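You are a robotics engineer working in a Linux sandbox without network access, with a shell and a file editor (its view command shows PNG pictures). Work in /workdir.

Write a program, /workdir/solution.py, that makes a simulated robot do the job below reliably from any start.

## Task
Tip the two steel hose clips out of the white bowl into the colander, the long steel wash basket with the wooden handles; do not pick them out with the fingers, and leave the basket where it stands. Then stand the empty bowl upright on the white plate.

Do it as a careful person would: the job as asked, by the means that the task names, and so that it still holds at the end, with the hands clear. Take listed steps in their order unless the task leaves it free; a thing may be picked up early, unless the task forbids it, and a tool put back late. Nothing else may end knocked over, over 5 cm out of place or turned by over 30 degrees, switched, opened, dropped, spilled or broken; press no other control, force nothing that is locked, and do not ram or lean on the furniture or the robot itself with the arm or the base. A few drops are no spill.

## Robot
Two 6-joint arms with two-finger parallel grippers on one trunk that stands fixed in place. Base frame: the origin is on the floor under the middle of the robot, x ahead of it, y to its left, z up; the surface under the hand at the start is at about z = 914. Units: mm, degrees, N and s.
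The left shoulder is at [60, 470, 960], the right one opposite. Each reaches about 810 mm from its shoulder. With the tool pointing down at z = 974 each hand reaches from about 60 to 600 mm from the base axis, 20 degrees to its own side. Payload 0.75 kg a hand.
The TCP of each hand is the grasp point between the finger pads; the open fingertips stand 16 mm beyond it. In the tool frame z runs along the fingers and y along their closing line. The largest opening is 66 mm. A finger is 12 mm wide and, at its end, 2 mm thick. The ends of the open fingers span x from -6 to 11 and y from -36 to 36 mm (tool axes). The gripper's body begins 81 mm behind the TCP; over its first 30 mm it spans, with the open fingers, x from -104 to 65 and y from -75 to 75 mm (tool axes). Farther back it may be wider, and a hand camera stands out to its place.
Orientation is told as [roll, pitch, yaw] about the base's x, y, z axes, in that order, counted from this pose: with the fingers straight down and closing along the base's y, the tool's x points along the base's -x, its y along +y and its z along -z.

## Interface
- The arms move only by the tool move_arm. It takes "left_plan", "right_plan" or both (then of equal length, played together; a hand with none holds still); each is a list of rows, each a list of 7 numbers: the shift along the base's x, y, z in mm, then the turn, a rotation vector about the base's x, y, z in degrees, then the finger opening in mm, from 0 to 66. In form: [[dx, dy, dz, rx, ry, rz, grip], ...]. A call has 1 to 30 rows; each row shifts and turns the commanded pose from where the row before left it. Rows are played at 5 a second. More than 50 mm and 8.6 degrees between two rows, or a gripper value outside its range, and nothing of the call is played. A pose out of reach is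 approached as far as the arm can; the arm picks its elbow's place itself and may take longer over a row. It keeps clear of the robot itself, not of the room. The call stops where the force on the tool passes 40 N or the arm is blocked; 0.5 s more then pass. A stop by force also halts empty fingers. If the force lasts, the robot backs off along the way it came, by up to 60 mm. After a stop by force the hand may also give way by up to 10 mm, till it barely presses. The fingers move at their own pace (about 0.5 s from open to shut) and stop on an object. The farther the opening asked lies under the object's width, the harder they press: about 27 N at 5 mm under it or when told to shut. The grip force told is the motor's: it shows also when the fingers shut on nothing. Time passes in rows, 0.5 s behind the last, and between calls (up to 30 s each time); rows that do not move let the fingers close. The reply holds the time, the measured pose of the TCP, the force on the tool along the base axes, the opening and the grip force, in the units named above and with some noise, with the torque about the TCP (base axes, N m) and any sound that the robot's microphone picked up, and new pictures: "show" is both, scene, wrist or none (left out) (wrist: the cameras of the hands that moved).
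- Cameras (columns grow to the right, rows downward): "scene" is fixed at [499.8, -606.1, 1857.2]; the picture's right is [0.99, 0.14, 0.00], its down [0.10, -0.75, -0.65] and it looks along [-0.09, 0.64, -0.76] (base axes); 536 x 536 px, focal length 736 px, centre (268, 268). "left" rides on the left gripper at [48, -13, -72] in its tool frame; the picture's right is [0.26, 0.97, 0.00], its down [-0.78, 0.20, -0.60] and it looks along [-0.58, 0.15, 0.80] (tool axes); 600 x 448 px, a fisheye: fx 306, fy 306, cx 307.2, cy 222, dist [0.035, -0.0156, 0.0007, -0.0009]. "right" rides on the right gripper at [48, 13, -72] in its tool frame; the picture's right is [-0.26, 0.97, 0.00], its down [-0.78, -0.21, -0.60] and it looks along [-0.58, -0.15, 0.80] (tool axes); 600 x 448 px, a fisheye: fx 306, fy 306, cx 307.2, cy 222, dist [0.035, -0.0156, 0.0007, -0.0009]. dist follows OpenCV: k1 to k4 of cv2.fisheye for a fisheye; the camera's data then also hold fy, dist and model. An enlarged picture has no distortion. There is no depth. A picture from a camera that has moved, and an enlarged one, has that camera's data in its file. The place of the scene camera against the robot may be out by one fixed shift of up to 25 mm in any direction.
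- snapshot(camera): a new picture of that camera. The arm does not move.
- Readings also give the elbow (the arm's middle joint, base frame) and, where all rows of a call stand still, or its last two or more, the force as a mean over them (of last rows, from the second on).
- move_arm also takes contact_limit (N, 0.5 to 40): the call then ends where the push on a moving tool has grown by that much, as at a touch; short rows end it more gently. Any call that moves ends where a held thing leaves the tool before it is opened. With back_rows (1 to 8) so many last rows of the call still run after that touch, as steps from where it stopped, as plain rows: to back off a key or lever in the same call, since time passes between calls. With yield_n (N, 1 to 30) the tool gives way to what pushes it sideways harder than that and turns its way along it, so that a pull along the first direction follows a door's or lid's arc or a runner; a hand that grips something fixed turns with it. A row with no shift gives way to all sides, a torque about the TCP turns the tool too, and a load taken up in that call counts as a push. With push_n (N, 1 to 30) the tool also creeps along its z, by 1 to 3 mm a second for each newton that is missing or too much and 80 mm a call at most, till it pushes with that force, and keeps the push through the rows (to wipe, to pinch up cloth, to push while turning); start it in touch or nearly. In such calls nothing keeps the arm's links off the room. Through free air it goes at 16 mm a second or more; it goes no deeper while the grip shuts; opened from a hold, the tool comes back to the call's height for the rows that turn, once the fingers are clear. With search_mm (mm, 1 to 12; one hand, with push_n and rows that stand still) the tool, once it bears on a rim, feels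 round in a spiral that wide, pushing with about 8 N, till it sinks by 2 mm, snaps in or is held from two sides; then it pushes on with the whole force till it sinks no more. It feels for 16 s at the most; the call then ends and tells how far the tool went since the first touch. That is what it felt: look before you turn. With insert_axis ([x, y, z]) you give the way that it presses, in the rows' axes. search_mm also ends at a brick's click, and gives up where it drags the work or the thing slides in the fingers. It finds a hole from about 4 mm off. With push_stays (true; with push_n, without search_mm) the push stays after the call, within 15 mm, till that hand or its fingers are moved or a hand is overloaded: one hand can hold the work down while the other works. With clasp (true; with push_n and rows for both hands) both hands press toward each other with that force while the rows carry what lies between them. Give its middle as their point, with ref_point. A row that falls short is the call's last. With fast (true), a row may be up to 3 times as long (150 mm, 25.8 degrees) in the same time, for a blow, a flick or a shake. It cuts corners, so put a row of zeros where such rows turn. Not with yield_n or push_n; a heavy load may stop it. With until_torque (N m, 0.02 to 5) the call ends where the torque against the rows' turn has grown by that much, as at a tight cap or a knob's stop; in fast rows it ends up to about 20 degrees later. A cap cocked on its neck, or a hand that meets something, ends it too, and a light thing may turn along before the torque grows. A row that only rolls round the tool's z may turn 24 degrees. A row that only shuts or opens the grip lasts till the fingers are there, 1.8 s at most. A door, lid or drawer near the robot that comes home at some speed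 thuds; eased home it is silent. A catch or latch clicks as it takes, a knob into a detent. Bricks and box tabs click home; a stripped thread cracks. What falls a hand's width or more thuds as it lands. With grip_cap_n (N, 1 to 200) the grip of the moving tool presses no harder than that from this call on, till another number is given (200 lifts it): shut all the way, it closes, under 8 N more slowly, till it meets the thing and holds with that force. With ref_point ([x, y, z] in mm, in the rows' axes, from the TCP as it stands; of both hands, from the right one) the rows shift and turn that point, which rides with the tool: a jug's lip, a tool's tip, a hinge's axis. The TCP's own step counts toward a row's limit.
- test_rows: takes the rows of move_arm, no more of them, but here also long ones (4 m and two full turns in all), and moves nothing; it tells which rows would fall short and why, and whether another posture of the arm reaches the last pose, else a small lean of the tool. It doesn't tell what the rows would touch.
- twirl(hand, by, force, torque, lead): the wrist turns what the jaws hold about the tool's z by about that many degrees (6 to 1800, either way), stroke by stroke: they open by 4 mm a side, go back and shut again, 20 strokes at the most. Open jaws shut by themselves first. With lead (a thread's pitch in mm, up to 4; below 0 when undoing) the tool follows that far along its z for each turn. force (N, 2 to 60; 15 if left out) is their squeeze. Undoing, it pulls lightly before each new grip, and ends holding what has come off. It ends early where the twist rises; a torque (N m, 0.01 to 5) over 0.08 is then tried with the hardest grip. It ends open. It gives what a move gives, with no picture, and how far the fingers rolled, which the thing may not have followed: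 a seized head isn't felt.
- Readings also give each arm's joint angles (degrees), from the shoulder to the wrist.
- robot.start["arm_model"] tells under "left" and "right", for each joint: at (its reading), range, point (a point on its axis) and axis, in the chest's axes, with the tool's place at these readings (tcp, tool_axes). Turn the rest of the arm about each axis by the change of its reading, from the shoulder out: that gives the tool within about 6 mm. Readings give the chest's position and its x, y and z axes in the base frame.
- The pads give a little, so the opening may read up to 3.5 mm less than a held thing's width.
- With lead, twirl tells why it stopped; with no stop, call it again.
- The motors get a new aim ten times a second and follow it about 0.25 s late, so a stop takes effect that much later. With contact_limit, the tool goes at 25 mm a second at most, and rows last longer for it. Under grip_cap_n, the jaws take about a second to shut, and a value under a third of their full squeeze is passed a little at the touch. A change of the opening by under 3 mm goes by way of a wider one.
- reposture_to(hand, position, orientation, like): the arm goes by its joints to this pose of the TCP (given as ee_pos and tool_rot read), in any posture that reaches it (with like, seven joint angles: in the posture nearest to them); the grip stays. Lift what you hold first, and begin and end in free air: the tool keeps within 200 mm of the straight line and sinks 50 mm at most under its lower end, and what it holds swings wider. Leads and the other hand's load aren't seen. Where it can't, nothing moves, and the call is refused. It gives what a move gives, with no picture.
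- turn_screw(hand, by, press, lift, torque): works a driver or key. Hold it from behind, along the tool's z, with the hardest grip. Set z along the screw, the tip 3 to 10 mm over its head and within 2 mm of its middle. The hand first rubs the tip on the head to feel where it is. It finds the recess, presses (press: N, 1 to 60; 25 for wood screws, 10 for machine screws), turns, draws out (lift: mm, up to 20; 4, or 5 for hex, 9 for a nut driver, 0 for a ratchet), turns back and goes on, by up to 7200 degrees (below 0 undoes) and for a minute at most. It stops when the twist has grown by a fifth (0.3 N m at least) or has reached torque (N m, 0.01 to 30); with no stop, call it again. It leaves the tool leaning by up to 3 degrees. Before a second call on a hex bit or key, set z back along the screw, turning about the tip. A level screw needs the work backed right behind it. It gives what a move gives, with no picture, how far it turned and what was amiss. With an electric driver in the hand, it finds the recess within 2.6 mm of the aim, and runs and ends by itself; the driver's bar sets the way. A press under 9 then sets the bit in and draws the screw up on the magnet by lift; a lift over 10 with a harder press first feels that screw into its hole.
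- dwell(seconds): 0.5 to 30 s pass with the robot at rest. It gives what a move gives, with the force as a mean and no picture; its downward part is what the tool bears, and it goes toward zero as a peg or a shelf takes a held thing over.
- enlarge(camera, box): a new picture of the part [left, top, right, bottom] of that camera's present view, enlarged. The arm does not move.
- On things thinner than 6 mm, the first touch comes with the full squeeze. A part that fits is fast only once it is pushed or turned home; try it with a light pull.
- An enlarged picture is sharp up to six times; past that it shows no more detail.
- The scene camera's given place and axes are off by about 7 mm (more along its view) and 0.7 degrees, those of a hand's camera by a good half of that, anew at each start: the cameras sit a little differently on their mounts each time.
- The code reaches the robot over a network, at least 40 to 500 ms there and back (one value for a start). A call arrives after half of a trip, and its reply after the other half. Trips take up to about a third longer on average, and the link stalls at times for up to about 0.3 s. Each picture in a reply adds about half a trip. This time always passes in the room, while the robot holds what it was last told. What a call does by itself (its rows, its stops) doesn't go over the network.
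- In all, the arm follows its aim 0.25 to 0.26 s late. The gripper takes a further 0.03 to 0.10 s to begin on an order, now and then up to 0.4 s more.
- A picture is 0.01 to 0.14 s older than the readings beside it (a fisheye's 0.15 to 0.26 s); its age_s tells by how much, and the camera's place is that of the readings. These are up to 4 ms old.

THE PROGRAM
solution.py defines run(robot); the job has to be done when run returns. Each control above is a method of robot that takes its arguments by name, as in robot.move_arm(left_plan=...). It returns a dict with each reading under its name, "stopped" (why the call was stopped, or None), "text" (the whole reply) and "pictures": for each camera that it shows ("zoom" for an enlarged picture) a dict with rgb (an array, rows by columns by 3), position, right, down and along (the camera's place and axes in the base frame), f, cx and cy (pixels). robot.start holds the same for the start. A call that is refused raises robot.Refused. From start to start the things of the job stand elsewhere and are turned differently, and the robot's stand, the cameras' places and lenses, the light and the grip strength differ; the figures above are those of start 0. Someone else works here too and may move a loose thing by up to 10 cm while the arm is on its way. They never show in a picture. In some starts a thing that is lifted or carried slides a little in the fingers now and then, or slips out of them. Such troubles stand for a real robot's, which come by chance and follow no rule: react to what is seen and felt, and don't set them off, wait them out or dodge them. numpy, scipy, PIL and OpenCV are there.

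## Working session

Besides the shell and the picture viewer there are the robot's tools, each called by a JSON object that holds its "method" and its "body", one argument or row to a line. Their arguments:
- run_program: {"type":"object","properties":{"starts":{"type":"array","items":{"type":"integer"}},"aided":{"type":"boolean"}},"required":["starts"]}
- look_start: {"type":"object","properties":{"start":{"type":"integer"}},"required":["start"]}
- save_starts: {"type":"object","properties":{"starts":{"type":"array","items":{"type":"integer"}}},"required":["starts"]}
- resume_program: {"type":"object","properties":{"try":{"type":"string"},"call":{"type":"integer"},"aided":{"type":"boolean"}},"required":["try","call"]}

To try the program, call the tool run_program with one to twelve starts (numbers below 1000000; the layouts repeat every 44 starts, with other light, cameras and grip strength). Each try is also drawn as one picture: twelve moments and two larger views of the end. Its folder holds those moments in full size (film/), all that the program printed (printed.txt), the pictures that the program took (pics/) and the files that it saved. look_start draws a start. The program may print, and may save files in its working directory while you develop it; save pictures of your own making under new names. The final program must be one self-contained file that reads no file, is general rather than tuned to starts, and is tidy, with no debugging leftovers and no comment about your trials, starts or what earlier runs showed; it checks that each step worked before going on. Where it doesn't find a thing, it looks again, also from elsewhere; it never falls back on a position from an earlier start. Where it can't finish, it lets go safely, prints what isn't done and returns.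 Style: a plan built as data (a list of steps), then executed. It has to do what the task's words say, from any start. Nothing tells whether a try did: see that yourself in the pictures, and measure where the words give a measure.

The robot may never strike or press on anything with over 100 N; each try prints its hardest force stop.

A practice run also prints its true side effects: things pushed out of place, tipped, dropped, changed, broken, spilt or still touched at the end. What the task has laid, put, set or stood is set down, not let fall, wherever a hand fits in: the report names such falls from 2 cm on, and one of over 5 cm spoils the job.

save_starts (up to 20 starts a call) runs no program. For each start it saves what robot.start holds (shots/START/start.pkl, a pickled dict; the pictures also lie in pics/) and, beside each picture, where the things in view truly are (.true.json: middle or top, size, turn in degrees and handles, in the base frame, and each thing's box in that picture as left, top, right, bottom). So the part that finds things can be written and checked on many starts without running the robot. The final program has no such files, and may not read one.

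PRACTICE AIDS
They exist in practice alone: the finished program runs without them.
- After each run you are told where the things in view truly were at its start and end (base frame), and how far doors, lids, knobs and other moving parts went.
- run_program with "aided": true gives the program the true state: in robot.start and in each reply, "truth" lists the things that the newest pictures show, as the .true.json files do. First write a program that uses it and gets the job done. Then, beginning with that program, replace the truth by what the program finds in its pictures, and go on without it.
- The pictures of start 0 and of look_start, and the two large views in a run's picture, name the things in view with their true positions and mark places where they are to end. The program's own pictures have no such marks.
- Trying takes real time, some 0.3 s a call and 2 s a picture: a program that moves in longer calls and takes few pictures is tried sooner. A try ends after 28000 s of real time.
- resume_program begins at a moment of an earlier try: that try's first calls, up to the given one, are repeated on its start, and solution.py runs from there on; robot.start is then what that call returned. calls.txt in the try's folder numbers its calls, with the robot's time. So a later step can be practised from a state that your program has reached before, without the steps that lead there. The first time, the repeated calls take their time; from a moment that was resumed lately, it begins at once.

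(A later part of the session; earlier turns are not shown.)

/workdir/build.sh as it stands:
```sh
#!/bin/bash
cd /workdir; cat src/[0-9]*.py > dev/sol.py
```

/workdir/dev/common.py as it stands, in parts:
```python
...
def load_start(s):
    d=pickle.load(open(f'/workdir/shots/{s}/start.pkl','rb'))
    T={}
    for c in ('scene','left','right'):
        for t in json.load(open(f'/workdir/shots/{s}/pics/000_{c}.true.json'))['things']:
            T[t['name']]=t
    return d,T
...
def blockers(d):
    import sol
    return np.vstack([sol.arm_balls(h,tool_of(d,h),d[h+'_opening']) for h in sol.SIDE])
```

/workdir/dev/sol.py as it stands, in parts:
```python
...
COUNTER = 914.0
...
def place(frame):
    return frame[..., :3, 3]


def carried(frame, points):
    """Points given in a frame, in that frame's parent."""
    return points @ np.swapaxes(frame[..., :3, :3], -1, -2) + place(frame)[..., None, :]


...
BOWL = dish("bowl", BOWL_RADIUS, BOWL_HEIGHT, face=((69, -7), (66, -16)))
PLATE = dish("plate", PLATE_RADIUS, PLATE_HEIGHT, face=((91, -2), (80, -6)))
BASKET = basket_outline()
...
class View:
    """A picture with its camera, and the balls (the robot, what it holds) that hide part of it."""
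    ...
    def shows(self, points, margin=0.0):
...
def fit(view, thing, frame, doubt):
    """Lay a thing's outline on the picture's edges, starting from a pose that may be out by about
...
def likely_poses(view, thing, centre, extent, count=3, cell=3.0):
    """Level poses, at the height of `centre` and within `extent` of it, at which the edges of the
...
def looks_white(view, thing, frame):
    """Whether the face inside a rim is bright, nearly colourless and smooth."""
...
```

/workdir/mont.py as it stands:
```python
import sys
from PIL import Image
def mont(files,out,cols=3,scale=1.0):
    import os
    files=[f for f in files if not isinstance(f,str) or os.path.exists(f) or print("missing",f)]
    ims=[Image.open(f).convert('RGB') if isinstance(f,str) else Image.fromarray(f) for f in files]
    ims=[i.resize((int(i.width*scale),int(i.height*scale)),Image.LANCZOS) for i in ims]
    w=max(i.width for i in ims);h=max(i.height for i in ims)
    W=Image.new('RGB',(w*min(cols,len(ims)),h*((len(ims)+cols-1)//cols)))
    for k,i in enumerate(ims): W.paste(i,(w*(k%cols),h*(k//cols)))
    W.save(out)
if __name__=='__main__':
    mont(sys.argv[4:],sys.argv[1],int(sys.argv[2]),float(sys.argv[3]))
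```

```bash
cd /workdir && cat src/20_vision.py
```

```text
# --------------------------------------------------------------------------------------- vision

# support: how well the picture's edges run with the outline (-1 to 1); share: how much of it shows.
Sighting = namedtuple("Sighting", "pose support share")


class View:
    """A picture with its camera, and the balls (the robot, what it holds) that hide part of it."""

    def __init__(self, picture, blockers, correction=0.0):
        self.picture, self.blockers = picture, blockers
        self.on_hand = picture.get("model") == "fisheye"
        self.eye = np.asarray(picture["position"], float) + correction
        self.axes = np.array([picture["right"], picture["down"], picture["along"]], float)
        self.rgb = cv2.GaussianBlur(np.asarray(picture["rgb"], np.float32), (0, 0), 0.8)

    def pixels(self, points):
        local = (points - self.eye) @ self.axes.T
        if self.on_hand:
            off_axis = np.maximum(np.hypot(local[..., 0], local[..., 1]), 1e-6)
            angle = np.minimum(np.arctan2(off_axis, local[..., 2]), 1.5)
            scale = angle * np.polyval([*self.picture["dist"][::-1], 1], angle**2) / off_axis
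        else:
            scale = 1 / np.maximum(local[..., 2], 1.0)
        centre = np.array([self.picture["cx"], self.picture["cy"]]) - 0.5
        return centre + self.picture["f"] * scale[..., None] * local[..., :2]

    def colours(self, pixels):
        grid = pixels.reshape(len(pixels), -1, 2).astype(np.float32)
        found = cv2.remap(self.rgb, grid, None, cv2.INTER_LINEAR, borderMode=cv2.BORDER_REPLICATE)
        return found.reshape(pixels.shape[:-1] + (3,))

    def covers(self, points):
        pixels = self.pixels(points)
        return ((pixels > 3) & (pixels < np.array(self.rgb.shape[1::-1]) - 4)).all(-1)

    def shows(self, points, margin=0.0):
        rays = points - self.eye
        lengths = np.linalg.norm(rays, axis=-1, keepdims=True)
        balls = self.blockers[:, :3] - self.eye
        along = (rays / lengths) @ balls.T
        hit = (balls**2).sum(-1) - along**2 < (self.blockers[:, 3] + margin)**2
        return self.covers(points) & ~(hit & (along > 0) & (along < lengths)).any(-1)


def gradients(view, pixels, normals, span):
    """Squared change of colour across and along an outline, per point and pixel of offset."""
    offsets = np.arange(-span - 1, span + 2)[:, None, None] * normals[:, None, None]
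    beside = np.arange(-3, 4)[:, None] * (normals[:, ::-1] * [1, -1])[:, None, None]
    strips = view.colours(pixels[:, None, None] + offsets + beside)
    across = (np.gradient(strips, axis=1).mean(2)**2).mean(-1)
    along = (np.gradient(strips, axis=2)**2).mean((2, 3))
    return across[:, 1:-1], along[:, 1:-1]


def edges_across(view, pixels, normals, span):
    """Strength (0 to 1) of edges that run with an outline, per point and pixel of offset."""
    across, along = gradients(view, pixels, normals, span + 1)
    contrast = np.sqrt(np.maximum(across - 5 * along, 0))[:, 1:-1]
    crest = (across[:, 1:-1] >= across[:, :-2]) & (across[:, 1:-1] > across[:, 2:])
    return (crest * (contrast > 1.5) * contrast / (contrast + 10)).astype(np.float32)


def outline_in(view, thing, frame):
    """Pixels of a thing's outline and the directions square to it."""
    pixels = view.pixels(carried(frame, thing.points))
    runs = view.pixels(carried(frame, thing.points + thing.tangents)) - pixels
    return pixels, runs[:, ::-1] * [1, -1] / (np.linalg.norm(runs, axis=1, keepdims=True) + 1e-9)


def fit(view, thing, frame, doubt):
    """Lay a thing's outline on the picture's edges, starting from a pose that may be out by about
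    `doubt` (three shifts, three turns). Random sets of edges propose poses; the best one wins."""
    random = np.random.default_rng(0)
    for narrowing, trials in ((1, 4000), (0.5, 1500), (0.25, 1000), (0.15, 1000)):
        shown = view.shows(carried(frame, thing.points))
        if shown.sum() < 15:
            return Sighting(frame, 0.0, shown.mean())
        pixels, normals = (part[shown] for part in outline_in(view, thing, frame))
        steps = np.diag(doubt)[np.nonzero(doubt)] * narrowing
        nudged = [view.pixels(carried(changed(frame, step / 20), thing.points[shown]))
                  for step in steps]
        slopes = 20 * ((np.array(nudged) - pixels) * normals).sum(-1).T
        span = int(np.clip(1.5 * np.median(np.linalg.norm(slopes, axis=1)), 3, 80))
        edges = edges_across(view, pixels, normals, span)
        odds = edges.ravel().astype(float)**3 + 1e-12
        picks = random.choice(edges.size, (trials, len(steps)), p=odds / odds.sum())
        rows, offsets = slopes[picks // edges.shape[1]], picks % edges.shape[1] - span
        square = rows.swapaxes(1, 2) @ rows + 0.3 * np.eye(len(steps))
        moves = np.linalg.solve(square, rows.swapaxes(1, 2) @ offsets[..., None])[..., 0]
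        moves[0] = 0
        gaps = np.subtract.outer(np.arange(-2 * span - 8, 2 * span + 9) / 2,
                                 np.arange(-span, span + 1))
        closeness = np.exp(-(gaps / (1.4 + span / 25))**2, dtype=np.float32)
        reward = (edges[:, None] * closeness).max(-1)
        reward[:, [0, -1]] = 0
        landed = np.clip(np.rint(2 * moves @ slopes.T) + 2 * span + 8, 0, len(gaps) - 1)
        scores = reward[np.arange(len(pixels)), landed.astype(int)].mean(1)
        frame = changed(frame, moves[np.argmax(scores - 0.002 * (moves**2).sum(1))] @ steps)
    shown = view.shows(carried(frame, thing.points))
    across, along = (part.mean(1) for part in gradients(view, *outline_in(view, thing, frame), 1))
    agreement = (across - 3 * along) / (across + 3 * along + 2)
    return Sighting(frame, agreement[shown].sum() / max(shown.sum(), 1), shown.mean())


def likely_poses(view, thing, centre, extent, count=3, cell=3.0):
    """Level poses, at the height of `centre` and within `extent` of it, at which the edges of the
    picture, as seen from above, run most like a thing's outline."""
    border = int(np.linalg.norm(thing.points, axis=1).max() * 1.15 / cell) + 4
    xs, ys = (cell * np.arange(-half, half + 1) for half in np.asarray(extent) // cell + border)
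    plane = centre + np.stack([*np.meshgrid(xs, ys), np.zeros((len(ys), len(xs)))], -1)
    fine = cv2.resize(view.pixels(plane), None, fx=2, fy=2)
    dy, dx = np.gradient(cv2.pyrDown(view.colours(fine)), axis=(0, 1))
    weight = view.covers(plane) / ((dx**2 + dy**2).mean(-1) + 16)
    field = np.stack([(dx**2 - dy**2).mean(-1), (2 * dx * dy).mean(-1)], -1) * weight[..., None]
    field = cv2.GaussianBlur(field.astype(np.float32), (0, 0), 0.7)
    sight = (centre - view.eye) / (centre - view.eye)[2]
    best, best_yaw = -np.inf, 0
    for yaw in np.arange(-90, 90, 2.5) if thing is BASKET else [0]:
        points = carried(turn(Z, yaw), thing.points)
        tx, ty, _ = carried(turn(Z, yaw), thing.tangents).T
        for size in (0.97, 1, 1.03) if thing is BASKET else np.linspace(0.91, 1.09, 7):
            cells = np.rint((points - points[:, 2:] * sight) * size / cell).astype(int) + border
            stencil = np.zeros((2 * border + 1, 2 * border + 1, 2), np.float32)
            stencil[cells[:, 1], cells[:, 0]] = np.stack([ty**2 - tx**2, -2 * tx * ty], -1)
            match = cv2.matchTemplate(field, stencil, cv2.TM_CCORR)
            best, best_yaw = np.maximum(best, match), np.where(match > best, yaw, best_yaw)
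    for _ in range(count):
        row, column = np.unravel_index(np.argmax(best), best.shape)
        yield pose(plane[row + border, column + border]) @ turn(Z, best_yaw[row, column])
        best[max(row - 8, 0):row + 9, max(column - 8, 0):column + 9] = -np.inf


def looks_white(view, thing, frame):
    """Whether the face inside a rim is bright, nearly colourless and smooth."""
    points = carried(frame, thing.inside)
    shown = view.shows(points) & view.shows(np.roll(points, 2, 1))
    if not shown.any():
        return False
    colours = view.colours(view.pixels(points))
    grey = colours.mean(-1) + 5
    tint, grain = np.ptp(colours, axis=-1) / grey, abs(grey - np.roll(grey, 2, 1)) / grey
    return (np.median(grey[shown]) > 0.65 * np.percentile(view.rgb.mean(-1), 70)
            and np.median(tint[shown]) < 0.42 and np.median(grain[shown]) < 0.06)


def believable(view, thing, sighting):
    if thing is BASKET:
        return sighting.share > 0.35 and sighting.support > 0.45
    return (sighting.share > 0.3 and sighting.support > 0.55
            and looks_white(view, thing, sighting.pose))


def follow_up(view, thing, guess):
    """A standing thing's sighting close to a guessed pose, or None."""
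    doubt = [10, 10, 10, 5, 5, 2] if view.on_hand else [5, 5, 0, 0, 0, 1.5]
    sighting = fit(view, thing, guess, np.multiply(doubt, [1] * 5 + [thing is BASKET]))
    near = np.linalg.norm(place(sighting.pose) - place(guess)) < (50 if view.on_hand else 12)
    return sighting if near and believable(view, thing, sighting) else None


def search(view, thing, around, extent):
    """A standing thing's best sighting within `extent` (x, y) of a place, or None."""
    centre = np.array([around[0], around[1], COUNTER + thing.height])
    sightings = [follow_up(view, thing, guess) for guess in likely_poses(view, thing, centre, extent)]
    return max(filter(None, sightings), key=lambda s: s.support * np.sqrt(s.share), default=None)


def clutter(view, bowl):
    """Area (mm2) of the narrow dark marks that a hand's camera sees on the inside of the bowl."""
    grey = view.rgb.mean(-1)
    radii, angles = np.meshgrid(np.arange(0.5, 68), np.radians(np.arange(0, 360, 1.0)))
    depths = np.minimum(np.sqrt(72.0**2 - radii**2) - 8, 59)
    points = carried(bowl, np.stack([radii * np.cos(angles), radii * np.sin(angles), -depths], -1))
    local_eye = place(np.linalg.inv(bowl) @ pose(view.eye))
    crossing = points + (view.eye - points) * (depths / (depths + local_eye[2]))[..., None]
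    shown = view.shows(points, margin=3) & (np.linalg.norm(crossing - place(bowl), axis=-1) < 66)
    size = 2 * int(4 * view.picture["f"] / (local_eye[2] + 80)) + 1
    disc = cv2.getStructuringElement(cv2.MORPH_ELLIPSE, (size, size))
    glaze = cv2.morphologyEx(grey, cv2.MORPH_CLOSE, disc)
    columns, rows = np.rint(view.pixels(points[shown])).astype(int).T
    return radii[shown][(grey < 0.8 * glaze)[rows, columns]].sum()
```

```bash
cd /workdir && cat src/30_planning.py
```

```text
# ------------------------------------------------------------------------------------- planning

# The bowl is pinched deep on its wall. The fingers also lean along the rim: that puts the hand's
# camera above the bowl and lets a roll of the wrist tip it. Leans are listed best first.
WALL_ANGLE, GRIP_DEPTH, LEANS = 31.0, 30.0, (25, 15, 0, 35, 45)
WIDE, AJAR, SHUT = 66.0, 46.0, 0.0

SAG = 32.0  # how far the loaded hand may hang under its aim
LOW_CARRY = COUNTER + BOWL_HEIGHT + SAG + 48  # heights of the bowl's rim
HIGH_CARRY = COUNTER + BASKET_HEIGHT + BOWL_HEIGHT + SAG + 28
POUR_DIP = 22.0  # how far the bowl comes down as it is tipped
FULL_TILT = 105.0
STRETCH_LIMIT = 574.0  # on a straighter arm, joint friction reads as a large force
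HEADINGS = np.arange(0.0, 360.0, 5.0)

Step = namedtuple("Step", "action arguments")
Pour = namedtuple("Pour", "level axis")  # the bowl's upright pose and, in its frame, the tilt axis


def grip(hand, lean):
    """Pose of the tool in the bowl's frame, holding the rim on its +x side."""
    angle = np.radians(WALL_ANGLE)
    down_wall = np.array([-np.sin(angle), 0, -np.cos(angle)])
    closing = SIDE[hand] * np.array([np.cos(angle), 0, -np.sin(angle)])
    axes = np.column_stack([np.cross(closing, down_wall), closing, down_wall])
    return pose(BOWL_RADIUS * X + GRIP_DEPTH * down_wall, axes) @ turn(Y, lean)


def strain(hand, tool, slack=0.0):
    """How awkward a tool pose is for the arm; infinite beyond its limits (widened by `slack`)."""
    stretch, roll, bend, spin, _, wrist = posture(hand, tool)
    most_bend = np.where(spin < -125, 95, 114)  # the camera housing must clear the forearm
    possible = ((stretch < STRETCH_LIMIT + 2 * slack) & (abs(roll) < 160 + slack)
                & (bend > 18 - 2 * slack) & (bend < most_bend + 2 * slack)
                & (spin > -163 - slack) & (spin < 60 + 10 * slack)
                & (np.linalg.norm((wrist - shoulder(hand))[..., :2], axis=-1) > 210 - 5 * slack))
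    cost = (np.exp((stretch - 555) / 20) + np.exp((-spin - 160) / 8) + np.exp((20 - bend) / 8)
            + 0.2 * (roll / 90)**2 + 0.2 * ((spin + 110) / 70)**2)
    return np.where(possible, cost, np.inf)


def within_reach(hand, tool, stretch=STRETCH_LIMIT - 6):
    """The pose, drawn level toward the shoulder as far as it takes to keep the elbow bent."""
    arm = posture(hand, tool).wrist - shoulder(hand)
    level = arm * [1, 1, 0]
    allowed = np.sqrt(np.maximum(stretch**2 - arm[..., 2:]**2, 0))
    excess = np.maximum(1 - allowed / np.linalg.norm(level, axis=-1, keepdims=True), 0)
    return pose(-excess * level) @ tool


def drawn_back(hand, tool, distance):
    """The pose from which the fingers come down over the bowl's wall."""
    return within_reach(hand, pose(distance * (0.6 * Z - 0.45 * tool[..., :3, 2])) @ tool)


def at_height(hand, tool, held, height):
    """The pose that carries the bowl's rim at the given height."""
    rise = np.multiply.outer(height - place(tool @ held)[..., 2], Z)
    return within_reach(hand, pose(rise) @ tool)


def box_distance(points, half):
    beyond = abs(points[..., :2]) - half
    return np.linalg.norm(np.maximum(beyond, 0), axis=-1) + np.minimum(beyond.max(-1), 0)


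def basket_gap(basket, frame, balls):
    """Least distance between the basket's walls and balls that ride on a frame."""
    points = carried(np.linalg.inv(basket) @ frame, balls[:, :3])
    beside = np.maximum(box_distance(points, BASKET_OUTSIDE), -box_distance(points, BASKET_INSIDE))
    above = points[..., 2] - np.interp(abs(points[..., 0]), (150, 190), (0, HANDLE_RISE))
    return (np.hypot(np.maximum(beside, 0), np.maximum(above, 0)) - balls[:, 3]).min(-1)


def hand_gap(basket, tool, opening):
    """Least distance from the hand to the basket, and from its body to plate height."""
    lowest = (carried(tool, HAND_BALLS[:, :3])[..., 2] - HAND_BALLS[:, 3]).min(-1)
    return np.minimum(basket_gap(basket, tool, np.vstack([finger_balls(opening), HAND_BALLS])),
                      lowest - COUNTER - PLATE_HEIGHT)


BOWL_BALLS = np.vstack([np.column_stack([ring(radius, z, 16), np.full(16, size)])
                        for radius, z, size in ((59, -4, 16), (45, -22, 22), (20, -45, 23))])


def carry_gap(basket, tool, held):
    """Least distance from the basket to the hand or the bowl, with the arm hanging its lowest."""
    sagged = pose(-SAG * Z) @ tool
    return np.minimum(hand_gap(basket, sagged, SHUT), basket_gap(basket, sagged @ held, BOWL_BALLS))


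def crowding(gap, least):
    return np.where(gap > least, np.exp((least - np.maximum(gap, least)) / 10), np.inf)


def best_stance(hand, held, bowl, basket):
    """Cost and tool pose of the best way to hold a standing bowl, which may be turned at will."""
    tools = bowl @ turn(Z, HEADINGS) @ np.linalg.inv(held)
    costs = 0
    for tool in (tools, drawn_back(hand, tools, 50), drawn_back(hand, tools, 150)):
        costs = costs + strain(hand, tool) + crowding(hand_gap(basket, tool, AJAR), 10)
    return costs.min(), tools[np.argmin(costs)]


def tipped(pour, tilt):
    """The bowl's pose at a tilt of a pour."""
    return pose(-POUR_DIP * min(tilt / 60, 1) * Z) @ pour.level @ turn(pour.axis, tilt)


def best_pour(hand, held, basket):
    """Cost and form of the best way to tip the bowl over the basket."""
    spots = np.array([(along, across, 0) for along in (-100, -80, -55, -30, 0, 40)
                      for across in (-14, 0, 14)], float)
    centres = carried(basket, spots) * [1, 1, 0] + HIGH_CARRY * Z
    levels = pose(centres)[:, None] @ turn(Z, HEADINGS)
    options = []
    for lip in (180, 195, 205, 215, 225, 235):  # degrees round the rim from the fingers
        outlet = turn(Z, SIDE[hand] * lip)[:3, 0]
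        pours = Pour(levels, np.cross(Z, outlet))
        landing = place(np.linalg.inv(basket) @ levels @ pose(40 * outlet))
        costs = (((lip - 180) / 60)**2 + (spots[:, None, 1] / 20)**2
                 + 2 * crowding(-box_distance(landing, BASKET_INSIDE), 45))
        for tilt in np.linspace(0, FULL_TILT, 6):
            tools = tipped(pours, tilt) @ np.linalg.inv(held)
            gap = hand_gap(basket, pose(-SAG * Z) @ tools, SHUT)
            costs = costs + strain(hand, tools) / 3 + crowding(gap, 0)
        best = np.unravel_index(np.argmin(costs), costs.shape)
        options.append((costs[best], Pour(levels[best], pours.axis)))
    return min(options, key=lambda option: option[0])


def swing(hand, start, end):
    """Poses that take the wrist straight from start to end, turning the way that the joints
    allow; None if neither way does."""
    wrist = pose(-HAND_LENGTH * Z)
    start, end = start @ wrist, end @ wrist
    short = heading(end @ np.linalg.inv(start))
    for yaw in (short, short - np.copysign(360, short)):
        rest = change(start, pose(place(end), (turn(Z, -yaw) @ end)[:3, :3]))
        path = np.array([changed(changed(start, part * rest), np.r_[0, 0, 0, part * yaw * Z])
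                         for part in np.linspace(0, 1, 41)[1:]]) @ np.linalg.inv(wrist)
        possible = np.isfinite(strain(hand, path, slack=5))
        if possible[min(np.argmax(possible), 4):].all():
            return path
    return None


def standing(position, floor=0.0):
    """Pose of the bowl standing upright at a place."""
    return pose([position[0], position[1], COUNTER + floor + BOWL_HEIGHT])


def free_spots(plate, basket):
    """Places for the bowl between the plate and the basket, where there is sure to be counter."""
    ends = carried(basket, np.outer((-75, -35, 0, 40), X))
    spots = [standing(place(plate) + part * (end - place(plate)))
             for end in ends for part in np.linspace(0.3, 0.75, 16)]
    return [spot for spot in spots if apart(spot, plate) > PLATE_RADIUS + BOWL_RADIUS + 10
            and box_distance(place(np.linalg.inv(basket) @ spot), BASKET_OUTSIDE) > BOWL_RADIUS + 25]


def make_plan(bowl, plate, basket, emptied):
    """The steps that finish the job. One hand does it all if it can; otherwise the bowl is also
    stood on the counter, before or after the pour, for the other hand or for another grip."""
    goal = standing(place(plate), PLATE_FLOOR)
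    stations = [bowl, goal] + free_spots(plate, basket)
    holds = [(hand, lean) for hand in SIDE for lean in LEANS]
    carrying, pouring = [], []  # per hold: cost of a leg from each station to each station
    for hand, lean in holds:
        held = np.linalg.inv(grip(hand, lean))
        costs, tools = map(np.array, zip(*(best_stance(hand, held, s, basket) for s in stations)))
        legs = 20 + 2 * LEANS.index(lean) + costs[:, None] + costs
        rises = np.array([at_height(hand, tools, held, height)
                          for height in np.linspace(LOW_CARRY, HIGH_CARRY, 4)])
        blocked = np.where((carry_gap(basket, rises, held) > 0).all(0), 0, np.inf)
        carrying.append(legs)
        pouring.append(legs if emptied else
                       legs + blocked[:, None] + blocked + best_pour(hand, held, basket)[0])
    carrying, pouring = np.array(carrying), np.array(pouring)
    before, after = carrying.min(0)[0].copy(), carrying.min(0)[:, 1].copy()
    before[:2], after[:2] = (0, np.inf), (np.inf, 0)
    totals = before[:, None] + pouring.min(0) + after
    if not np.isfinite(totals.min()):
        raise Setback("the arms find no way between the bowl, the basket and the plate")
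    first, second = np.unravel_index(np.argmin(totals), totals.shape)
    plan = []
    for start, end, pours in ((0, first, False), (first, second, not emptied), (second, 1, False)):
        if start != end or pours:
            hand, lean = holds[np.argmin((pouring if pours else carrying)[:, start, end])]
            plan += [Step("grasp", (hand, lean)), Step("lift", (hand,))]
            plan += [Step("pour", (hand,))] * pours
            plan += [Step("stand_on_plate", (hand,)) if end == 1 else
                     Step("stand_on_counter", (hand, stations[end]))]
            plan += [Step("release", (hand,)), Step("park", (hand,))]
    return plan
```

```bash
cd /workdir && cat dev/common.py; echo ------; cat solution.py; echo -----; cat dev/t6.py; ls runs dev
```

```text
import json,pickle,os
import numpy as np, cv2
from PIL import Image
def load_start(s):
    d=pickle.load(open(f'/workdir/shots/{s}/start.pkl','rb'))
    T={}
    for c in ('scene','left','right'):
        for t in json.load(open(f'/workdir/shots/{s}/pics/000_{c}.true.json'))['things']:
            T[t['name']]=t
    return d,T
def load_pic(path):
    p=json.load(open(path[:-4]+'.json'))
    p={k:(np.array(v) if isinstance(v,list) else v) for k,v in p.items()}
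    p['rgb']=np.array(Image.open(path).convert('RGB'))
    return p
def project(p,P):
    d=(np.asarray(P,float)-p['position'])@np.array([p['right'],p['down'],p['along']]).T
    if 'dist' in p:
        r=np.hypot(d[...,0],d[...,1]);t=np.arctan2(r,d[...,2]);k=p['dist']
        s=t*(1+k[0]*t**2+k[1]*t**4+k[2]*t**6+k[3]*t**8)/np.maximum(r,1e-9)
    else: s=1/d[...,2]
    return np.stack([p['cx']+p['f']*s*d[...,0]-.5,p['cy']+p['f']*s*d[...,1]-.5],-1)
def topview(p,z,x0,x1,y0,y1,st):
    X,Y=np.meshgrid(np.arange(x0,x1,st),np.arange(y0,y1,st))
    uv=project(p,np.stack([X,Y,np.full(X.shape,z)],-1)).astype(np.float32)
    return cv2.remap(p['rgb'],uv[...,0],uv[...,1],cv2.INTER_LINEAR)
import sys; sys.path.insert(0,'/workdir')
from mont import mont
np.set_printoptions(precision=2,suppress=True,linewidth=200)
def draw(view,thing,frame,im=None,k=1,col=(0,255,0)):
    import sol
    if im is None: im=cv2.resize(np.array(view.picture['rgb']),None,fx=k,fy=k,interpolation=cv2.INTER_CUBIC)
    P=sol.carried(frame,thing.points)
    for uv,s in zip(view.pixels(P),view.shows(P)):
        if abs(uv).max()<5000: cv2.circle(im,tuple(int(x) for x in np.rint(((uv+.5)*k-.5)*16)),16,col if s else (255,0,0),-1,cv2.LINE_AA,4)
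    return im
def tool_of(d,h):
    import sol
    return sol.pose(d[h+'_ee_pos'],sol.Rotation.from_euler('xyz',d[h+'_tool_rot'],degrees=True).as_matrix())@sol.FINGERS_DOWN
def blockers(d):
    import sol
    return np.vstack([sol.arm_balls(h,tool_of(d,h),d[h+'_opening']) for h in sol.SIDE])
------
import numpy as np
from scipy.spatial.transform import Rotation
UP=np.array([0,0,1.])
DOWN=np.diag([-1.,1,-1])
def rot(axis,deg): return Rotation.from_rotvec(np.asarray(axis,float)*np.radians(deg)).as_matrix()
def tool_axes(rpy): return Rotation.from_euler('xyz',rpy,degrees=True).as_matrix()@DOWN
SH={'left':np.array([60,470,960.]),'right':np.array([60,-470,960.])}
L1,L2,L3=305.8,300.,199.7
def ik(hand,p,R):
    """returns wrist dist, azimuth, j2, j4, roll, bend, spin"""
    z=R[...,:,2]
    w=p-L3*z-SH[hand]
    az=np.arctan2(w[...,1],w[...,0]); r=np.hypot(w[...,0],w[...,1]); d=np.linalg.norm(w,axis=-1)
    line=np.arctan2(r,w[...,2])
    a1=line-np.arccos(np.clip((L1**2+d**2-L2**2)/(2*L1*d),-1,1))
    a2=line+np.arccos(np.clip((L2**2+d**2-L1**2)/(2*L2*d),-1,1))
    f=np.stack([np.sin(a2)*np.cos(az),np.sin(a2)*np.sin(az),np.cos(a2)],-1)
    l=np.stack([-np.sin(az),np.cos(az),0*az],-1)
    n=np.cross(f,l)
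    dot=lambda a,b:(a*b).sum(-1)
    bend=np.arccos(np.clip(dot(z,f),-1,1))
    roll=np.arctan2(dot(z,l),-dot(z,n))
    h=np.cross(f,z)
    spin=np.arctan2(dot(h,R[...,:,0]),dot(h,R[...,:,1]))
    return np.stack([d,*[np.degrees(x) for x in(az,a1-np.radians(11.2),a2-a1+np.radians(11.2),roll,bend,spin)]],-1)
def grip(side,lean,alpha=22,depth=16):
    """tool pose in the bowl frame (origin rim centre, grip at +x)"""
    a=np.radians(alpha)
    wall=np.array([-np.sin(a),0,-np.cos(a)]); inward=np.array([-np.cos(a),0,np.sin(a)])
    y=side*inward
    R=np.stack([np.cross(y,wall),y,wall],1)@rot([0,1,0],-lean)
    return np.array([74,0,0.])+wall*depth,R
def ok(q):
    return (q[...,0]<592)&(q[...,2]<64)&(q[...,3]<160)&(abs(q[...,4])<160)&(q[...,5]<118)&(q[...,5]>15)&(abs(q[...,6])<160)
from scipy.spatial.transform import Slerp
np.set_printoptions(precision=1,suppress=True)
class A:
    def __init__(s,robot,hand): s.robot=robot;s.hand=hand;s.r=robot.start;s.g=66;s.T={t['name']:t for t in s.r['truth']};s.cmd=s.pose()
    def pose(s): return np.array(s.r[s.hand+'_ee_pos']),tool_axes(s.r[s.hand+'_tool_rot'])
    def go(s,poses,g=None,show='none',mm=25,deg=6,tag='',**kw):
        if g is not None: s.g=g
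        rows=[];p,R=s.cmd
        for q,Q in poses:
            rv=Rotation.from_matrix(Q@R.T).as_rotvec(degrees=True)
            n=int(max(1,np.ceil(np.linalg.norm(q-p)/mm),np.ceil(np.linalg.norm(rv)/deg)))
            rows+=[[*map(float,(q-p)/n),*map(float,rv/n),s.g]]*n
            p,R=q,Q
        rows+=[[0]*6+[s.g]]*2
        s.cmd=p,R
        while rows:
            s.r=s.robot.move_arm(**{s.hand+'_plan':rows[:30]},show=show if len(rows)<=30 else 'none',**kw);rows=rows[30:]
            if s.r['stopped']: print('STOP',s.r['stopped'],file=s.log);s.cmd=s.pose();break
        m,M=s.pose();h=s.hand
        s.T.update({t['name']:t for t in s.r.get('truth',[])});t=s.T['cereal bowl']
        B=M@s.grip[1].T;c=m-B@s.grip[0]-34*B[:,2]
        print(tag,s.r['clock'],'ez %.0f'%(m-p)[2],'op',s.r[h+'_opening'],s.r[h+'_finger_force'],'tilt %.0f'%np.degrees(np.arccos(B[2,2])),t['tilt'],'dc',(M.T@(t['centre']-c)).round(),[(k,v) for k,v in s.r.items() if not k.startswith(('left','right','chest','clock','text','truth','pictures','stopped'))],file=s.log,flush=True)
def run(robot):
    a=A(robot,'left');T=a.T
    b=np.array([*T['cereal bowl']['centre'][:2],982.]);pl=np.array([*T['side plate']['centre'][:2],988.]);c=T['colander']
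    ang=np.radians(c['yaw']);u=np.array([np.cos(ang),np.sin(ang),0]);u*=np.sign(u[0]);cc=np.array([*c['centre'][:2],1045.])
    camup=True
    par={394414:(-35,22,16),415417:(-35,28,24),363353:(-35,32,30),382387:(-25,22,16),344505:(-25,28,24),364379:(-15,28,24),328435:(-45,28,22),377336:(-45,22,14),394395:(-35,22,8),389402:(-35,28,24),411339:(-35,22,16),336376:(-15,22,16)}[int(pl[0]*1000+pl[1])]
    log=open('log.txt','w');print('PAR',par,file=log);a.log=log
    gp,gR=grip(-1,*par);a.grip=gp,gR
    def cost(q): return np.where(ok(q),0,1e3)+np.where(True,((q[...,0]-450)/140)**4+(q[...,4]/90)**2+((q[...,5]-65)/50)**2+((q[...,6]+120*camup)/60)**2,1e3)
    hs=np.arange(0,360,5);H=Rotation.from_euler('z',hs,degrees=True).as_matrix()
    best=lambda c:H[np.argmin(cost(ik('left',c+H@gp,H@gR)))]
    B=best(b);P=best(pl)
    at=lambda c,B:(c+B@gp,B@gR)
    psi=np.radians(205);e=np.array([np.cos(psi),np.sin(psi),0]);ax=np.cross(UP,e)
    lip=cc-70*u
    def pour(Hh,t):
        Bt=Hh@rot(ax,t);return lip+UP*max(0,70*(1-t/70))+Bt@(gp-75*e),Bt@gR
    cs=sum(cost(ik('left',*pour(H,t))) for t in range(0,121,15));Hp=H[np.argmin(cs)]


    back=lambda pose,d,h:(pose[0]-pose[1][:,2]*d+UP*h,pose[1])
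    a.go([back(at(b,B),60,110)],show='wrist',tag='hover')
    b[:2]=a.T['cereal bowl']['centre'][:2]
    a.go([back(at(b,B),30,55)],show='wrist',tag='near')
    a.go([at(b,B)],g=50,mm=12,tag='at')
    a.go([],g=0,show='wrist',tag='shut')
    a.go([back(at(b,B),0,50)],mm=10,tag='lift')
    a.go([back(at(b,B),0,150)],show='wrist',tag='lift2')
    a.go([pour(Hp,0)],show='both',tag='over')
    for t0 in range(0,120,20):
        a.go([pour(Hp,t) for t in range(t0+4,t0+21,4)],show='wrist',tag=str(t0+20))
    a.go([pour(Hp,t) for t in range(115,-1,-5)],show='both',tag='0')
    pl[:2]=a.T['side plate']['centre'][:2]
    a.go([back(at(pl,P),0,120)],show='wrist',tag='overplate')
    a.go([back(at(pl,P),0,25)],tag='lower')
    a.go([back(at(pl,P),0,-20)],mm=3,tag='touch',contact_limit=3)
    a.go([],g=45,tag='open')
    a.go([back(at(pl,P),30,45),back(at(pl,P),60,110)],show='both',tag='away')
-----
from common import *
from sol import *
import time
def world(T):
    c=T['colander']
    return standing(T['cereal bowl']['centre']),pose([*T['side plate']['centre'][:2],COUNTER+PLATE_HEIGHT]),pose([*c['centre'][:2],COUNTER+BASKET_HEIGHT])@turn(Z,(c['yaw']+90)%180-90)
def show(b,p,k):
    try: plan=make_plan(b,p,k,False)
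    except Setback as e: return 'NONE'
    o='';cur=b
    for st in plan:
        h=st.arguments[0]
        f=lambda t:'%.0f/%.0f/%.0f/%.0f'%tuple(posture(h,t)[:4])
        if st.action=='grasp': held=np.linalg.inv(grip(*st.arguments));o+=f' | {h[0]}{st.arguments[1]} '+f(best_stance(h,held,cur,k)[1])
        if st.action=='pour':
            c,P=best_pour(h,held,k);q=posture(h,np.array([tipped(P,t)@np.linalg.inv(held) for t in range(0,106,5)]))
            out=np.cross(P.axis,Z);d=(np.linalg.inv(k)@P.level)[:3,:3]@out
            o+=' POUR c%.1f at %s lip %.0f dir %.0f d %.0f spin %.0f'%(c,place(np.linalg.inv(k)@P.level)[:2].round(),np.degrees(np.arctan2(out[1],out[0]))%360,np.degrees(np.arctan2(d[1],d[0])),q.stretch.max(),q.spin.min())
        if st.action=='stand_on_counter': cur=st.arguments[1];o+=f' ->{place(cur)[:2].round()}'
        if st.action=='stand_on_plate': o+=' plate '+f(best_stance(h,held,standing(place(p),6),k)[1])
    return o
if __name__=='__main__':
  t0=time.time()
  for s in range(20):
    d,T=load_start(s);print(s,show(*world(T)))
  print(time.time()-t0)
dev:
common.py
exp1.py
exp2.py
kin.py
kin_part.py
log.txt
sol.py
t1.py
t2.py
t3.py
t4.py
t5.py
t6.py

runs:
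002_start2
003_start0
003_start3
004_start4
004_start5
004_start6
004_start7
004_start8
004_start9
```

```bash
cd /workdir && cat dev/t4.py; echo ----; cat dev/t5.py; echo ---; ls runs/004_start5 runs/004_start5/pics; cat runs/004_start5/log.txt; cat runs/004_start5/calls.txt | head -40; cat mont.py
```

```text
from common import *
import sol,time,sys
from sol import *
np.set_printoptions(precision=2,suppress=True,linewidth=200)
def blockers(d):
    return np.vstack([arm_balls(h,pose(d[h+'_ee_pos'],Rotation.from_euler('xyz',d[h+'_tool_rot'],degrees=True).as_matrix())@FINGERS_DOWN,d[h+'_opening']) for h in SIDE])
res={}
t0=time.time()
for s in sorted(int(x) for x in os.listdir('../shots')):
    d,T=load_start(s);v=View(d['pictures']['scene'],blockers(d))
    for th,n in ((BOWL,'cereal bowl'),(PLATE,'side plate'),(BASKET,'colander')):
        for k,f in enumerate(likely_poses(v,th,np.array([500,50,COUNTER+th.height]),(300,600))):
            g=fit(v,th,f,[15,15,25,0,0,2*(th is BASKET)])
            e=place(g.pose)-[*T[n]['centre'][:2],COUNTER+th.height]
            w=whiteness(v,th,g.pose) if th.inside is not None else (0,0,0)
            res.setdefault(n,[]).append([s,k,*e,g.support,g.share,*w])
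print(time.time()-t0)
pickle.dump(res,open('/tmp/res.pkl','wb'))
for n,r in res.items():
    r=np.array(r);good=(np.hypot(r[:,2],r[:,3])<60)
    top=r[r[:,1]==0]
    print(n,'top wrong',top[np.hypot(top[:,2],top[:,3])>=60])
    g=r[good&(r[:,1]==0)]
    print(' min',g.min(0)[2:],'\n max',g.max(0)[2:],'\n std',g.std(0)[2:])
    b=r[~good];print(b[np.argsort(-b[:,5])[:5]])
    b=r[good&(r[:,1]>0)];print('near',b[np.argsort(-b[:,5])[:3]])
a={n:np.array([x for x in r if x[1]==0])[:,2:5] for n,r in res.items()}
for n in ('side plate','colander'): dd=a[n]-a['cereal bowl'];print(n,np.median(dd,0),np.percentile(abs(dd-np.median(dd,0)),90,axis=0))
----
from common import *
from sol import *
none=np.zeros((0,4));ims=[]
for k,th,c in((1,BOWL,(530,88)),(3,PLATE,(393,345))):
    v=View(load_pic(f'../runs/002_start2/pics/00{k}_zoom.png'),none)
    f=next(likely_poses(v,th,np.array([*c,COUNTER+th.height]),(60,60)))
    g=fit(v,th,f,[15,15,25,0,0,0]);print(place(g.pose),g[1:]);ims.append(draw(v,th,g.pose))
v=View(load_pic(f'../runs/002_start2/pics/002_zoom.png'),none);th=BASKET
f=next(likely_poses(v,th,np.array([520,-80,COUNTER+th.height]),(60,60)))
g=fit(v,th,f,[15,15,25,0,0,2]);print(place(g.pose),g[1:]);ims.append(draw(v,th,g.pose))
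CAM=pose([48,-13,-72],np.array([[.256,.967,0],[-.78,.205,-.595],[-.575,.152,.803]]).T)
for f,op,c in(('003_start0/pics/001',66,(520,100)),('003_start0/pics/002',66,(520,100)),('003_start0/pics/003',50,(520,100))):
    p=load_pic(f'../runs/{f}_left.png');tool=pose(p['position'],np.array([p['right'],p['down'],p['along']]).T)@np.linalg.inv(CAM)
    v=View(p,balls_at(tool,finger_balls(op)))
    f=next(likely_poses(v,BOWL,np.array([*c,981.]),(150,150))) if op==66 else pose([*c,981])
    g=fit(v,BOWL,f,[10,10,10,5,5,0]);print(place(f),place(g.pose),g.pose[:3,2],g[1:]);im=draw(v,BOWL,g.pose)
    U,V=np.meshgrid(np.arange(-1.1,1.1,.03),np.arange(-.8,.8,.03));t=np.hypot(U,V)+1e-9
    P=v.eye+300*np.stack([U/t*np.sin(t),V/t*np.sin(t),np.cos(t)],-1).reshape(-1,3)@v.axes
    for uv in v.pixels(P[v.covers(P)&~v.shows(P)]): cv2.circle(im,tuple(int(x) for x in uv),1,(0,128,255),-1)
    ims.append(im)
mont(ims,'/workdir/pics/m.png',3,1)
---
runs/004_start5:
calls.txt
film
film.png
log.txt
pics
printed.txt
solution.py

runs/004_start5/pics:
000_left.json
000_left.png
000_right.json
000_right.png
000_scene.json
000_scene.png
001_left.json
001_left.png
002_left.json
002_left.png
005_left.json
005_left.png
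008_left.json
008_left.png
009_left.json
009_left.png
009_scene.json
009_scene.png
010_left.json
010_left.png
011_left.json
011_left.png
012_left.json
012_left.png
014_left.json
014_left.png
015_left.json
015_left.png
016_left.json
016_left.png
018_left.json
018_left.png
018_scene.json
018_scene.png
019_left.json
019_left.png
025_left.json
025_left.png
025_scene.json
025_scene.png
PAR (-35, 28, 24)
hover 4.6 ez 2 op 65.9 0.0 tilt 1 0 dc [-54.  52. 143.] []
near 6.5 ez 3 op 65.9 0.0 tilt 1 0 dc [-25.  26.  74.] []
at 9.1 ez 1 op 50.0 0.1 tilt 1 0 dc [ 0. -0.  2.] []
shut 10.3 ez -2 op 11.8 32.6 tilt 1 4 dc [-2. -8. -5.] []
lift 12.4 ez -29 op 11.0 32.6 tilt 4 6 dc [  4. -10.  -6.] []
lift2 14.2 ez -30 op 11.0 33.0 tilt 4 6 dc [ 4. -9. -5.] []
over 17.9 ez -14 op 10.8 32.7 tilt 3 7 dc [ 9. -1.  0.] []
20 20.1 ez -24 op 10.8 33.1 tilt 20 14 dc [ 7. -2.  2.] []
40 22.2 ez -16 op 10.8 33.1 tilt 40 34 dc [ 4. -4.  4.] []
60 24.3 ez -15 op 10.6 32.8 tilt 60 52 dc [ 3. -8.  3.] []
80 26.4 ez -16 op 10.1 33.0 tilt 79 68 dc [  5. -13.   1.] []
100 28.6 ez -14 op 10.1 32.7 tilt 99 87 dc [  5. -15.  -0.] []
120 30.7 ez -12 op 10.1 33.0 tilt 119 106 dc [  5. -18.  -2.] []
0 36.6 ez -34 op 10.1 32.9 tilt 4 13 dc [16. -5. -3.] []
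overplate 42.2 ez -4 op 10.1 33.1 tilt 2 14 dc [ -2. -14.  -7.] []
lower 44.1 ez 1 op 10.1 32.5 tilt 1 14 dc [ -2. -12.  -6.] []
STOP stopped in row 11 (left hand): the force on the tool changed by as much as was asked; the commanded pose now lies on the row's line, as far along as the tool got
touch 47.0 ez 20 op 10.1 33.1 tilt 1 15 dc [ -2. -11.  -6.] []
open 48.2 ez 0 op 45.0 0.0 tilt 1 0 dc [-15. -16.   0.] []
away 50.7 ez -3 op 45.0 0.0 tilt 1 0 dc [-71.  38. 133.] []
1 4.6 s move_arm
2 6.5 s move_arm
3 9.1 s move_arm
4 10.3 s move_arm
5 12.4 s move_arm
6 14.2 s move_arm
7 17.9 s move_arm
8 20.1 s move_arm
9 22.2 s move_arm
10 24.3 s move_arm
11 26.4 s move_arm
12 28.6 s move_arm
13 30.7 s move_arm
14 36.6 s move_arm
15 42.2 s move_arm
16 44.1 s move_arm
17 47.0 s move_arm
18 48.2 s move_arm
19 50.7 s move_arm
import sys
from PIL import Image
def mont(files,out,cols=3,scale=1.0):
    import os
    files=[f for f in files if not isinstance(f,str) or os.path.exists(f) or print("missing",f)]
    ims=[Image.open(f).convert('RGB') if isinstance(f,str) else Image.fromarray(f) for f in files]
    ims=[i.resize((int(i.width*scale),int(i.height*scale)),Image.LANCZOS) for i in ims]
    w=max(i.width for i in ims);h=max(i.height for i in ims)
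    W=Image.new('RGB',(w*min(cols,len(ims)),h*((len(ims)+cols-1)//cols)))
    for k,i in enumerate(ims): W.paste(i,(w*(k%cols),h*(k//cols)))
    W.save(out)
if __name__=='__main__':
    mont(sys.argv[4:],sys.argv[1],int(sys.argv[2]),float(sys.argv[3]))
```

View /workdir/start0/pics/000_scene.png

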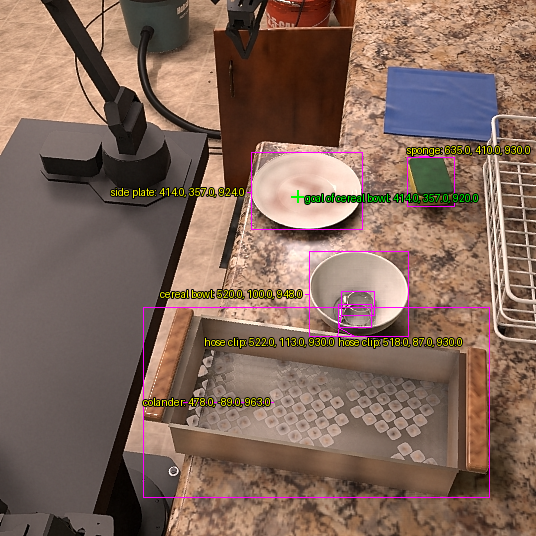

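```bash
cd /workdir && ./build.sh && cat > dev/t4.py <<'E'
from common import *
import sol,time,sys
from sol import *
res={}
t0=time.time()
for s in sorted(int(x) for x in os.listdir('../shots')):
    d,T=load_start(s);v=View(d['pictures']['scene'],blockers(d))
    for th,n in ((BOWL,'cereal bowl'),(PLATE,'side plate'),(BASKET,'colander')):
        for k,f in enumerate(likely_poses(v,th,np.array([500,50,COUNTER+th.height]),(300,600))):
            g=fit(v,th,f,[5,5,0,0,0,1.5*(th is BASKET)])
            e=place(g.pose)-[*T[n]['centre'][:2],COUNTER+th.height]
            w=looks_white(v,th,g.pose) if th.inside is not None else 1
            res.setdefault(n,[]).append([s,k,*e[:2],np.linalg.norm(place(g.pose)-place(f)),g.support,g.share,w])
print(time.time()-t0)
pickle.dump(res,open('/tmp/res.pkl','wb'))
for n,r in res.items():
    r=np.array(r);good=(np.hypot(r[:,2],r[:,3])<60)
    top=r[r[:,1]==0]
    print(n,'top wrong',top[np.hypot(top[:,2],top[:,3])>=60])
    g=r[good&(r[:,1]==0)]
    print(' min',g.min(0)[2:],'\n max',g.max(0)[2:],'\n med',np.median(g,0)[2:])
    print(g[np.argsort(g[:,5])[:6]])
    b=r[~good];print('wrong',b[np.argsort(-b[:,5])[:6]])
    b=r[good&(r[:,1]>0)];print('near',b[np.argsort(-b[:,5])[:3]])
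E
cd dev && python t4.py
```

```text
170.7875783443451
cereal bowl top wrong []
 min [-23.23 -38.17   0.03   0.52   0.72   1.  ] 
 max [45.63 34.26  6.62  0.9   1.    1.  ] 
 med [2.34 1.62 2.14 0.82 1.   1.  ]
[[  6.     0.    29.62   0.37   2.4    0.52   1.     1.  ]
 [  4.     0.    -5.37  -2.75   2.69   0.54   1.     1.  ]
 [  9.     0.   -11.19  12.32   5.35   0.58   1.     1.  ]
 [ 98.     0.    -7.17   6.94   4.27   0.64   1.     1.  ]
 [ 52.     0.    10.5  -19.86   1.88   0.66   0.93   1.  ]
 [104.     0.   -23.23  19.65   3.47   0.69   1.     1.  ]]
wrong [[  46.      2.   -152.03  198.62    0.38    0.48    1.      1.  ]
 [  93.      1.   -139.55  215.37    4.44    0.46    0.61    1.  ]
 [   8.      2.   -100.65  326.05    5.31    0.37    0.7     1.  ]
 [  93.      2.   -112.67  216.25    3.83    0.35    0.63    1.  ]
 [  89.      1.    -92.37  265.61    2.4     0.35    1.      1.  ]
 [   6.      1.    -44.11  165.89   12.2     0.33    1.      1.  ]]
near [[10.    2.   21.09 -2.89  3.09 -0.01  1.    1.  ]]
side plate top wrong []
 min [-26.6  -38.67   0.     0.47   0.54   1.  ] 
 max [39.89 32.52  5.49  0.96  1.    1.  ] 
 med [1.27 1.14 1.97 0.82 1.   1.  ]
[[ 51.     0.     6.07   1.31   5.39   0.47   1.     1.  ]
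 [ 94.     0.     1.19 -15.69   2.45   0.5    1.     1.  ]
 [ 18.     0.    22.79   4.11   2.12   0.52   0.94   1.  ]
 [ 56.     0.     2.37  -2.93   4.12   0.56   1.     1.  ]
 [105.     0.    -2.48  21.45   2.14   0.6    1.     1.  ]
 [  4.     0.    -5.    -7.     0.     0.62   1.     1.  ]]
wrong [[  52.      1.    117.54 -365.02   14.77    0.32    0.79    1.  ]
 [  13.      2.    129.9  -251.98    2.9     0.31    0.62    1.  ]
 [  51.      2.    105.04 -283.72    4.56    0.22    1.      0.  ]
 [   0.      2.    107.53 -202.17    0.56    0.14    1.      1.  ]
 [  10.      1.    171.54 -307.01   14.54    0.14    1.      0.  ]
 [  97.      1.     77.42 -267.49   10.68    0.14    0.81    1.  ]]
near [[  6.     1.    24.36 -15.68  17.84   0.32   1.     1.  ]
 [ 98.     1.    16.62   1.3    5.85   0.28   1.     1.  ]
 [ 14.     2.    -0.59  19.91  12.25   0.24   1.     1.  ]]
colander top wrong []
 min [-24.38 -40.42   0.29   0.19   0.78   1.  ] 
 max [38.87 47.87  7.6   0.8   1.    1.  ] 
 med [-0.52  1.56  2.92  0.48  1.    1.  ]
[[ 10.     0.     3.46 -36.11   7.6    0.19   1.     1.  ]
 [ 14.     0.   -13.57  21.18   5.49   0.26   1.     1.  ]
 [ 94.     0.     3.94  -7.65   3.48   0.27   1.     1.  ]
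 [ 56.     0.    -5.24 -12.5    5.45   0.28   1.     1.  ]
 [ 62.     0.     9.56 -40.42   5.95   0.3    1.     1.  ]
 [ 88.     0.     3.06 -29.22   3.46   0.31   1.     1.  ]]
wrong [[ 52.     1.   346.94 443.57   9.43   0.53   0.6    1.  ]
 [ 62.     2.   330.46 301.87  10.46   0.5    0.58   1.  ]
 [ 52.     2.   346.83 395.16   3.93   0.5    0.62   1.  ]
 [ 10.     2.   374.86 358.37   3.73   0.43   0.51   1.  ]
 [ 16.     2.   368.38 319.1    4.09   0.2    1.     1.  ]
 [ 94.     2.   309.27 342.13   6.91   0.16   1.     1.  ]]
near [[63.    1.   33.33  5.32  5.38  0.53  1.    1.  ]
 [ 4.    1.   13.28 -9.05  7.78  0.52  1.    1.  ]
 [ 6.    1.   47.43 -6.6   6.76  0.5   0.94  1.  ]]
```

```bash
cd /workdir && cat > dev/t7.py <<'E'
from common import *
import sol,time,sys,inspect
src=inspect.getsource(sol.likely_poses).replace("best_yaw[row, column])\n","best_yaw[row, column]), best[row,column]/len(thing.points)\n")
exec(src,sol.__dict__)
from sol import *
res={}
t0=time.time()
for s in sorted(int(x) for x in os.listdir('../shots')):
    d,T=load_start(s);v=View(d['pictures']['scene'],blockers(d))
    for th,n in ((BOWL,'cereal bowl'),(PLATE,'side plate'),(BASKET,'colander')):
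        for k,(f,m) in enumerate(sol.likely_poses(v,th,np.array([500,50,COUNTER+th.height]),(300,600))):
            e=place(f)-[*T[n]['centre'][:2],COUNTER+th.height]
            w=looks_white(v,th,f) if th.inside is not None else 1
            res.setdefault(n,[]).append([s,k,*e[:2],0,m,v.shows(carried(f,th.points)).mean(),w])
print(time.time()-t0)
for n,r in res.items():
    r=np.array(r);good=(np.hypot(r[:,2],r[:,3])<70)
    g=r[good&(r[:,1]==0)]
    print(n,' min',g.min(0)[2:],'\n max',g.max(0)[2:],'\n med',np.median(g,0)[2:])
    print(g[np.argsort(g[:,5])[:6]])
    b=r[~good];print('wrong',b[np.argsort(-b[:,5])[:6]])
E
cd dev && python t7.py
```

```text
191.69848132133484
cereal bowl  min [-21.   -38.     0.     0.62   0.74   1.  ] 
 max [45.  32.   0.   0.9  1.   1. ] 
 med [3.   0.5  0.   0.83 1.   1.  ]
[[ 97.     0.    -6.     8.     0.     0.62   0.74   1.  ]
 [  9.     0.    -6.    11.     0.     0.69   1.     1.  ]
 [  4.     0.    -3.    -4.     0.     0.7    1.     1.  ]
 [ 52.     0.    12.   -21.     0.     0.7    0.94   1.  ]
 [ 53.     0.     3.    11.     0.     0.72   1.     1.  ]
 [  6.     0.    30.    -2.     0.     0.73   1.     1.  ]]
wrong [[   6.      1.    -36.    175.      0.      0.56    1.      1.  ]
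 [  19.      1.    318.   -115.      0.      0.54    0.78    0.  ]
 [   5.      1.    -74.    132.      0.      0.53    1.      1.  ]
 [ 104.      1.    -69.    203.      0.      0.52    1.      1.  ]
 [   4.      1.    -42.    185.      0.      0.52    1.      1.  ]
 [  46.      1.   -119.    187.      0.      0.51    1.      1.  ]]
side plate  min [-27.   -39.     0.     0.61   0.53   1.  ] 
 max [41.   38.    0.    0.93  1.    1.  ] 
 med [2.5  3.   0.   0.84 1.   1.  ]
[[ 93.     0.     4.    23.     0.     0.61   0.57   1.  ]
 [  8.     0.    36.    -2.     0.     0.65   0.53   1.  ]
 [102.     0.    21.    11.     0.     0.65   0.83   1.  ]
 [ 60.     0.     3.    -7.     0.     0.68   0.87   1.  ]
 [ 62.     0.    17.   -28.     0.     0.69   0.82   1.  ]
 [ 18.     0.    23.     2.     0.     0.72   0.94   1.  ]]
wrong [[   1.      1.    164.   -242.      0.      0.58    1.      0.  ]
 [ 103.      1.    117.   -295.      0.      0.57    1.      1.  ]
 [  10.      1.    157.   -307.      0.      0.56    1.      1.  ]
 [  58.      1.     99.   -220.      0.      0.54    1.      0.  ]
 [  51.      1.     82.   -280.      0.      0.54    1.      1.  ]
 [  12.      1.     78.   -199.      0.      0.54    1.      0.  ]]
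colander  min [-24.   -38.     0.     0.5    0.78   1.  ] 
 max [43.   48.    0.    0.84  1.    1.  ] 
 med [0.   0.5  0.   0.61 1.   1.  ]
[[ 97.     0.   -15.    17.     0.     0.5    0.78   1.  ]
 [ 10.     0.    11.   -37.     0.     0.52   1.     1.  ]
 [106.     0.    -3.    -2.     0.     0.52   1.     1.  ]
 [ 52.     0.     7.   -15.     0.     0.53   1.     1.  ]
 [ 89.     0.     2.   -11.     0.     0.54   1.     1.  ]
 [  1.     0.    41.     1.     0.     0.55   0.93   1.  ]]
wrong [[ 58.     2.   368.   425.     0.     0.47   1.     1.  ]
 [ 16.     2.   372.   321.     0.     0.46   1.     1.  ]
 [ 62.     2.   327.   292.     0.     0.45   0.6    1.  ]
 [ 46.     1.    -2.   181.     0.     0.45   1.     1.  ]
 [ 94.     2.   315.   346.     0.     0.44   1.     1.  ]
 [ 52.     1.   343.   435.     0.     0.44   0.61   1.  ]]
```

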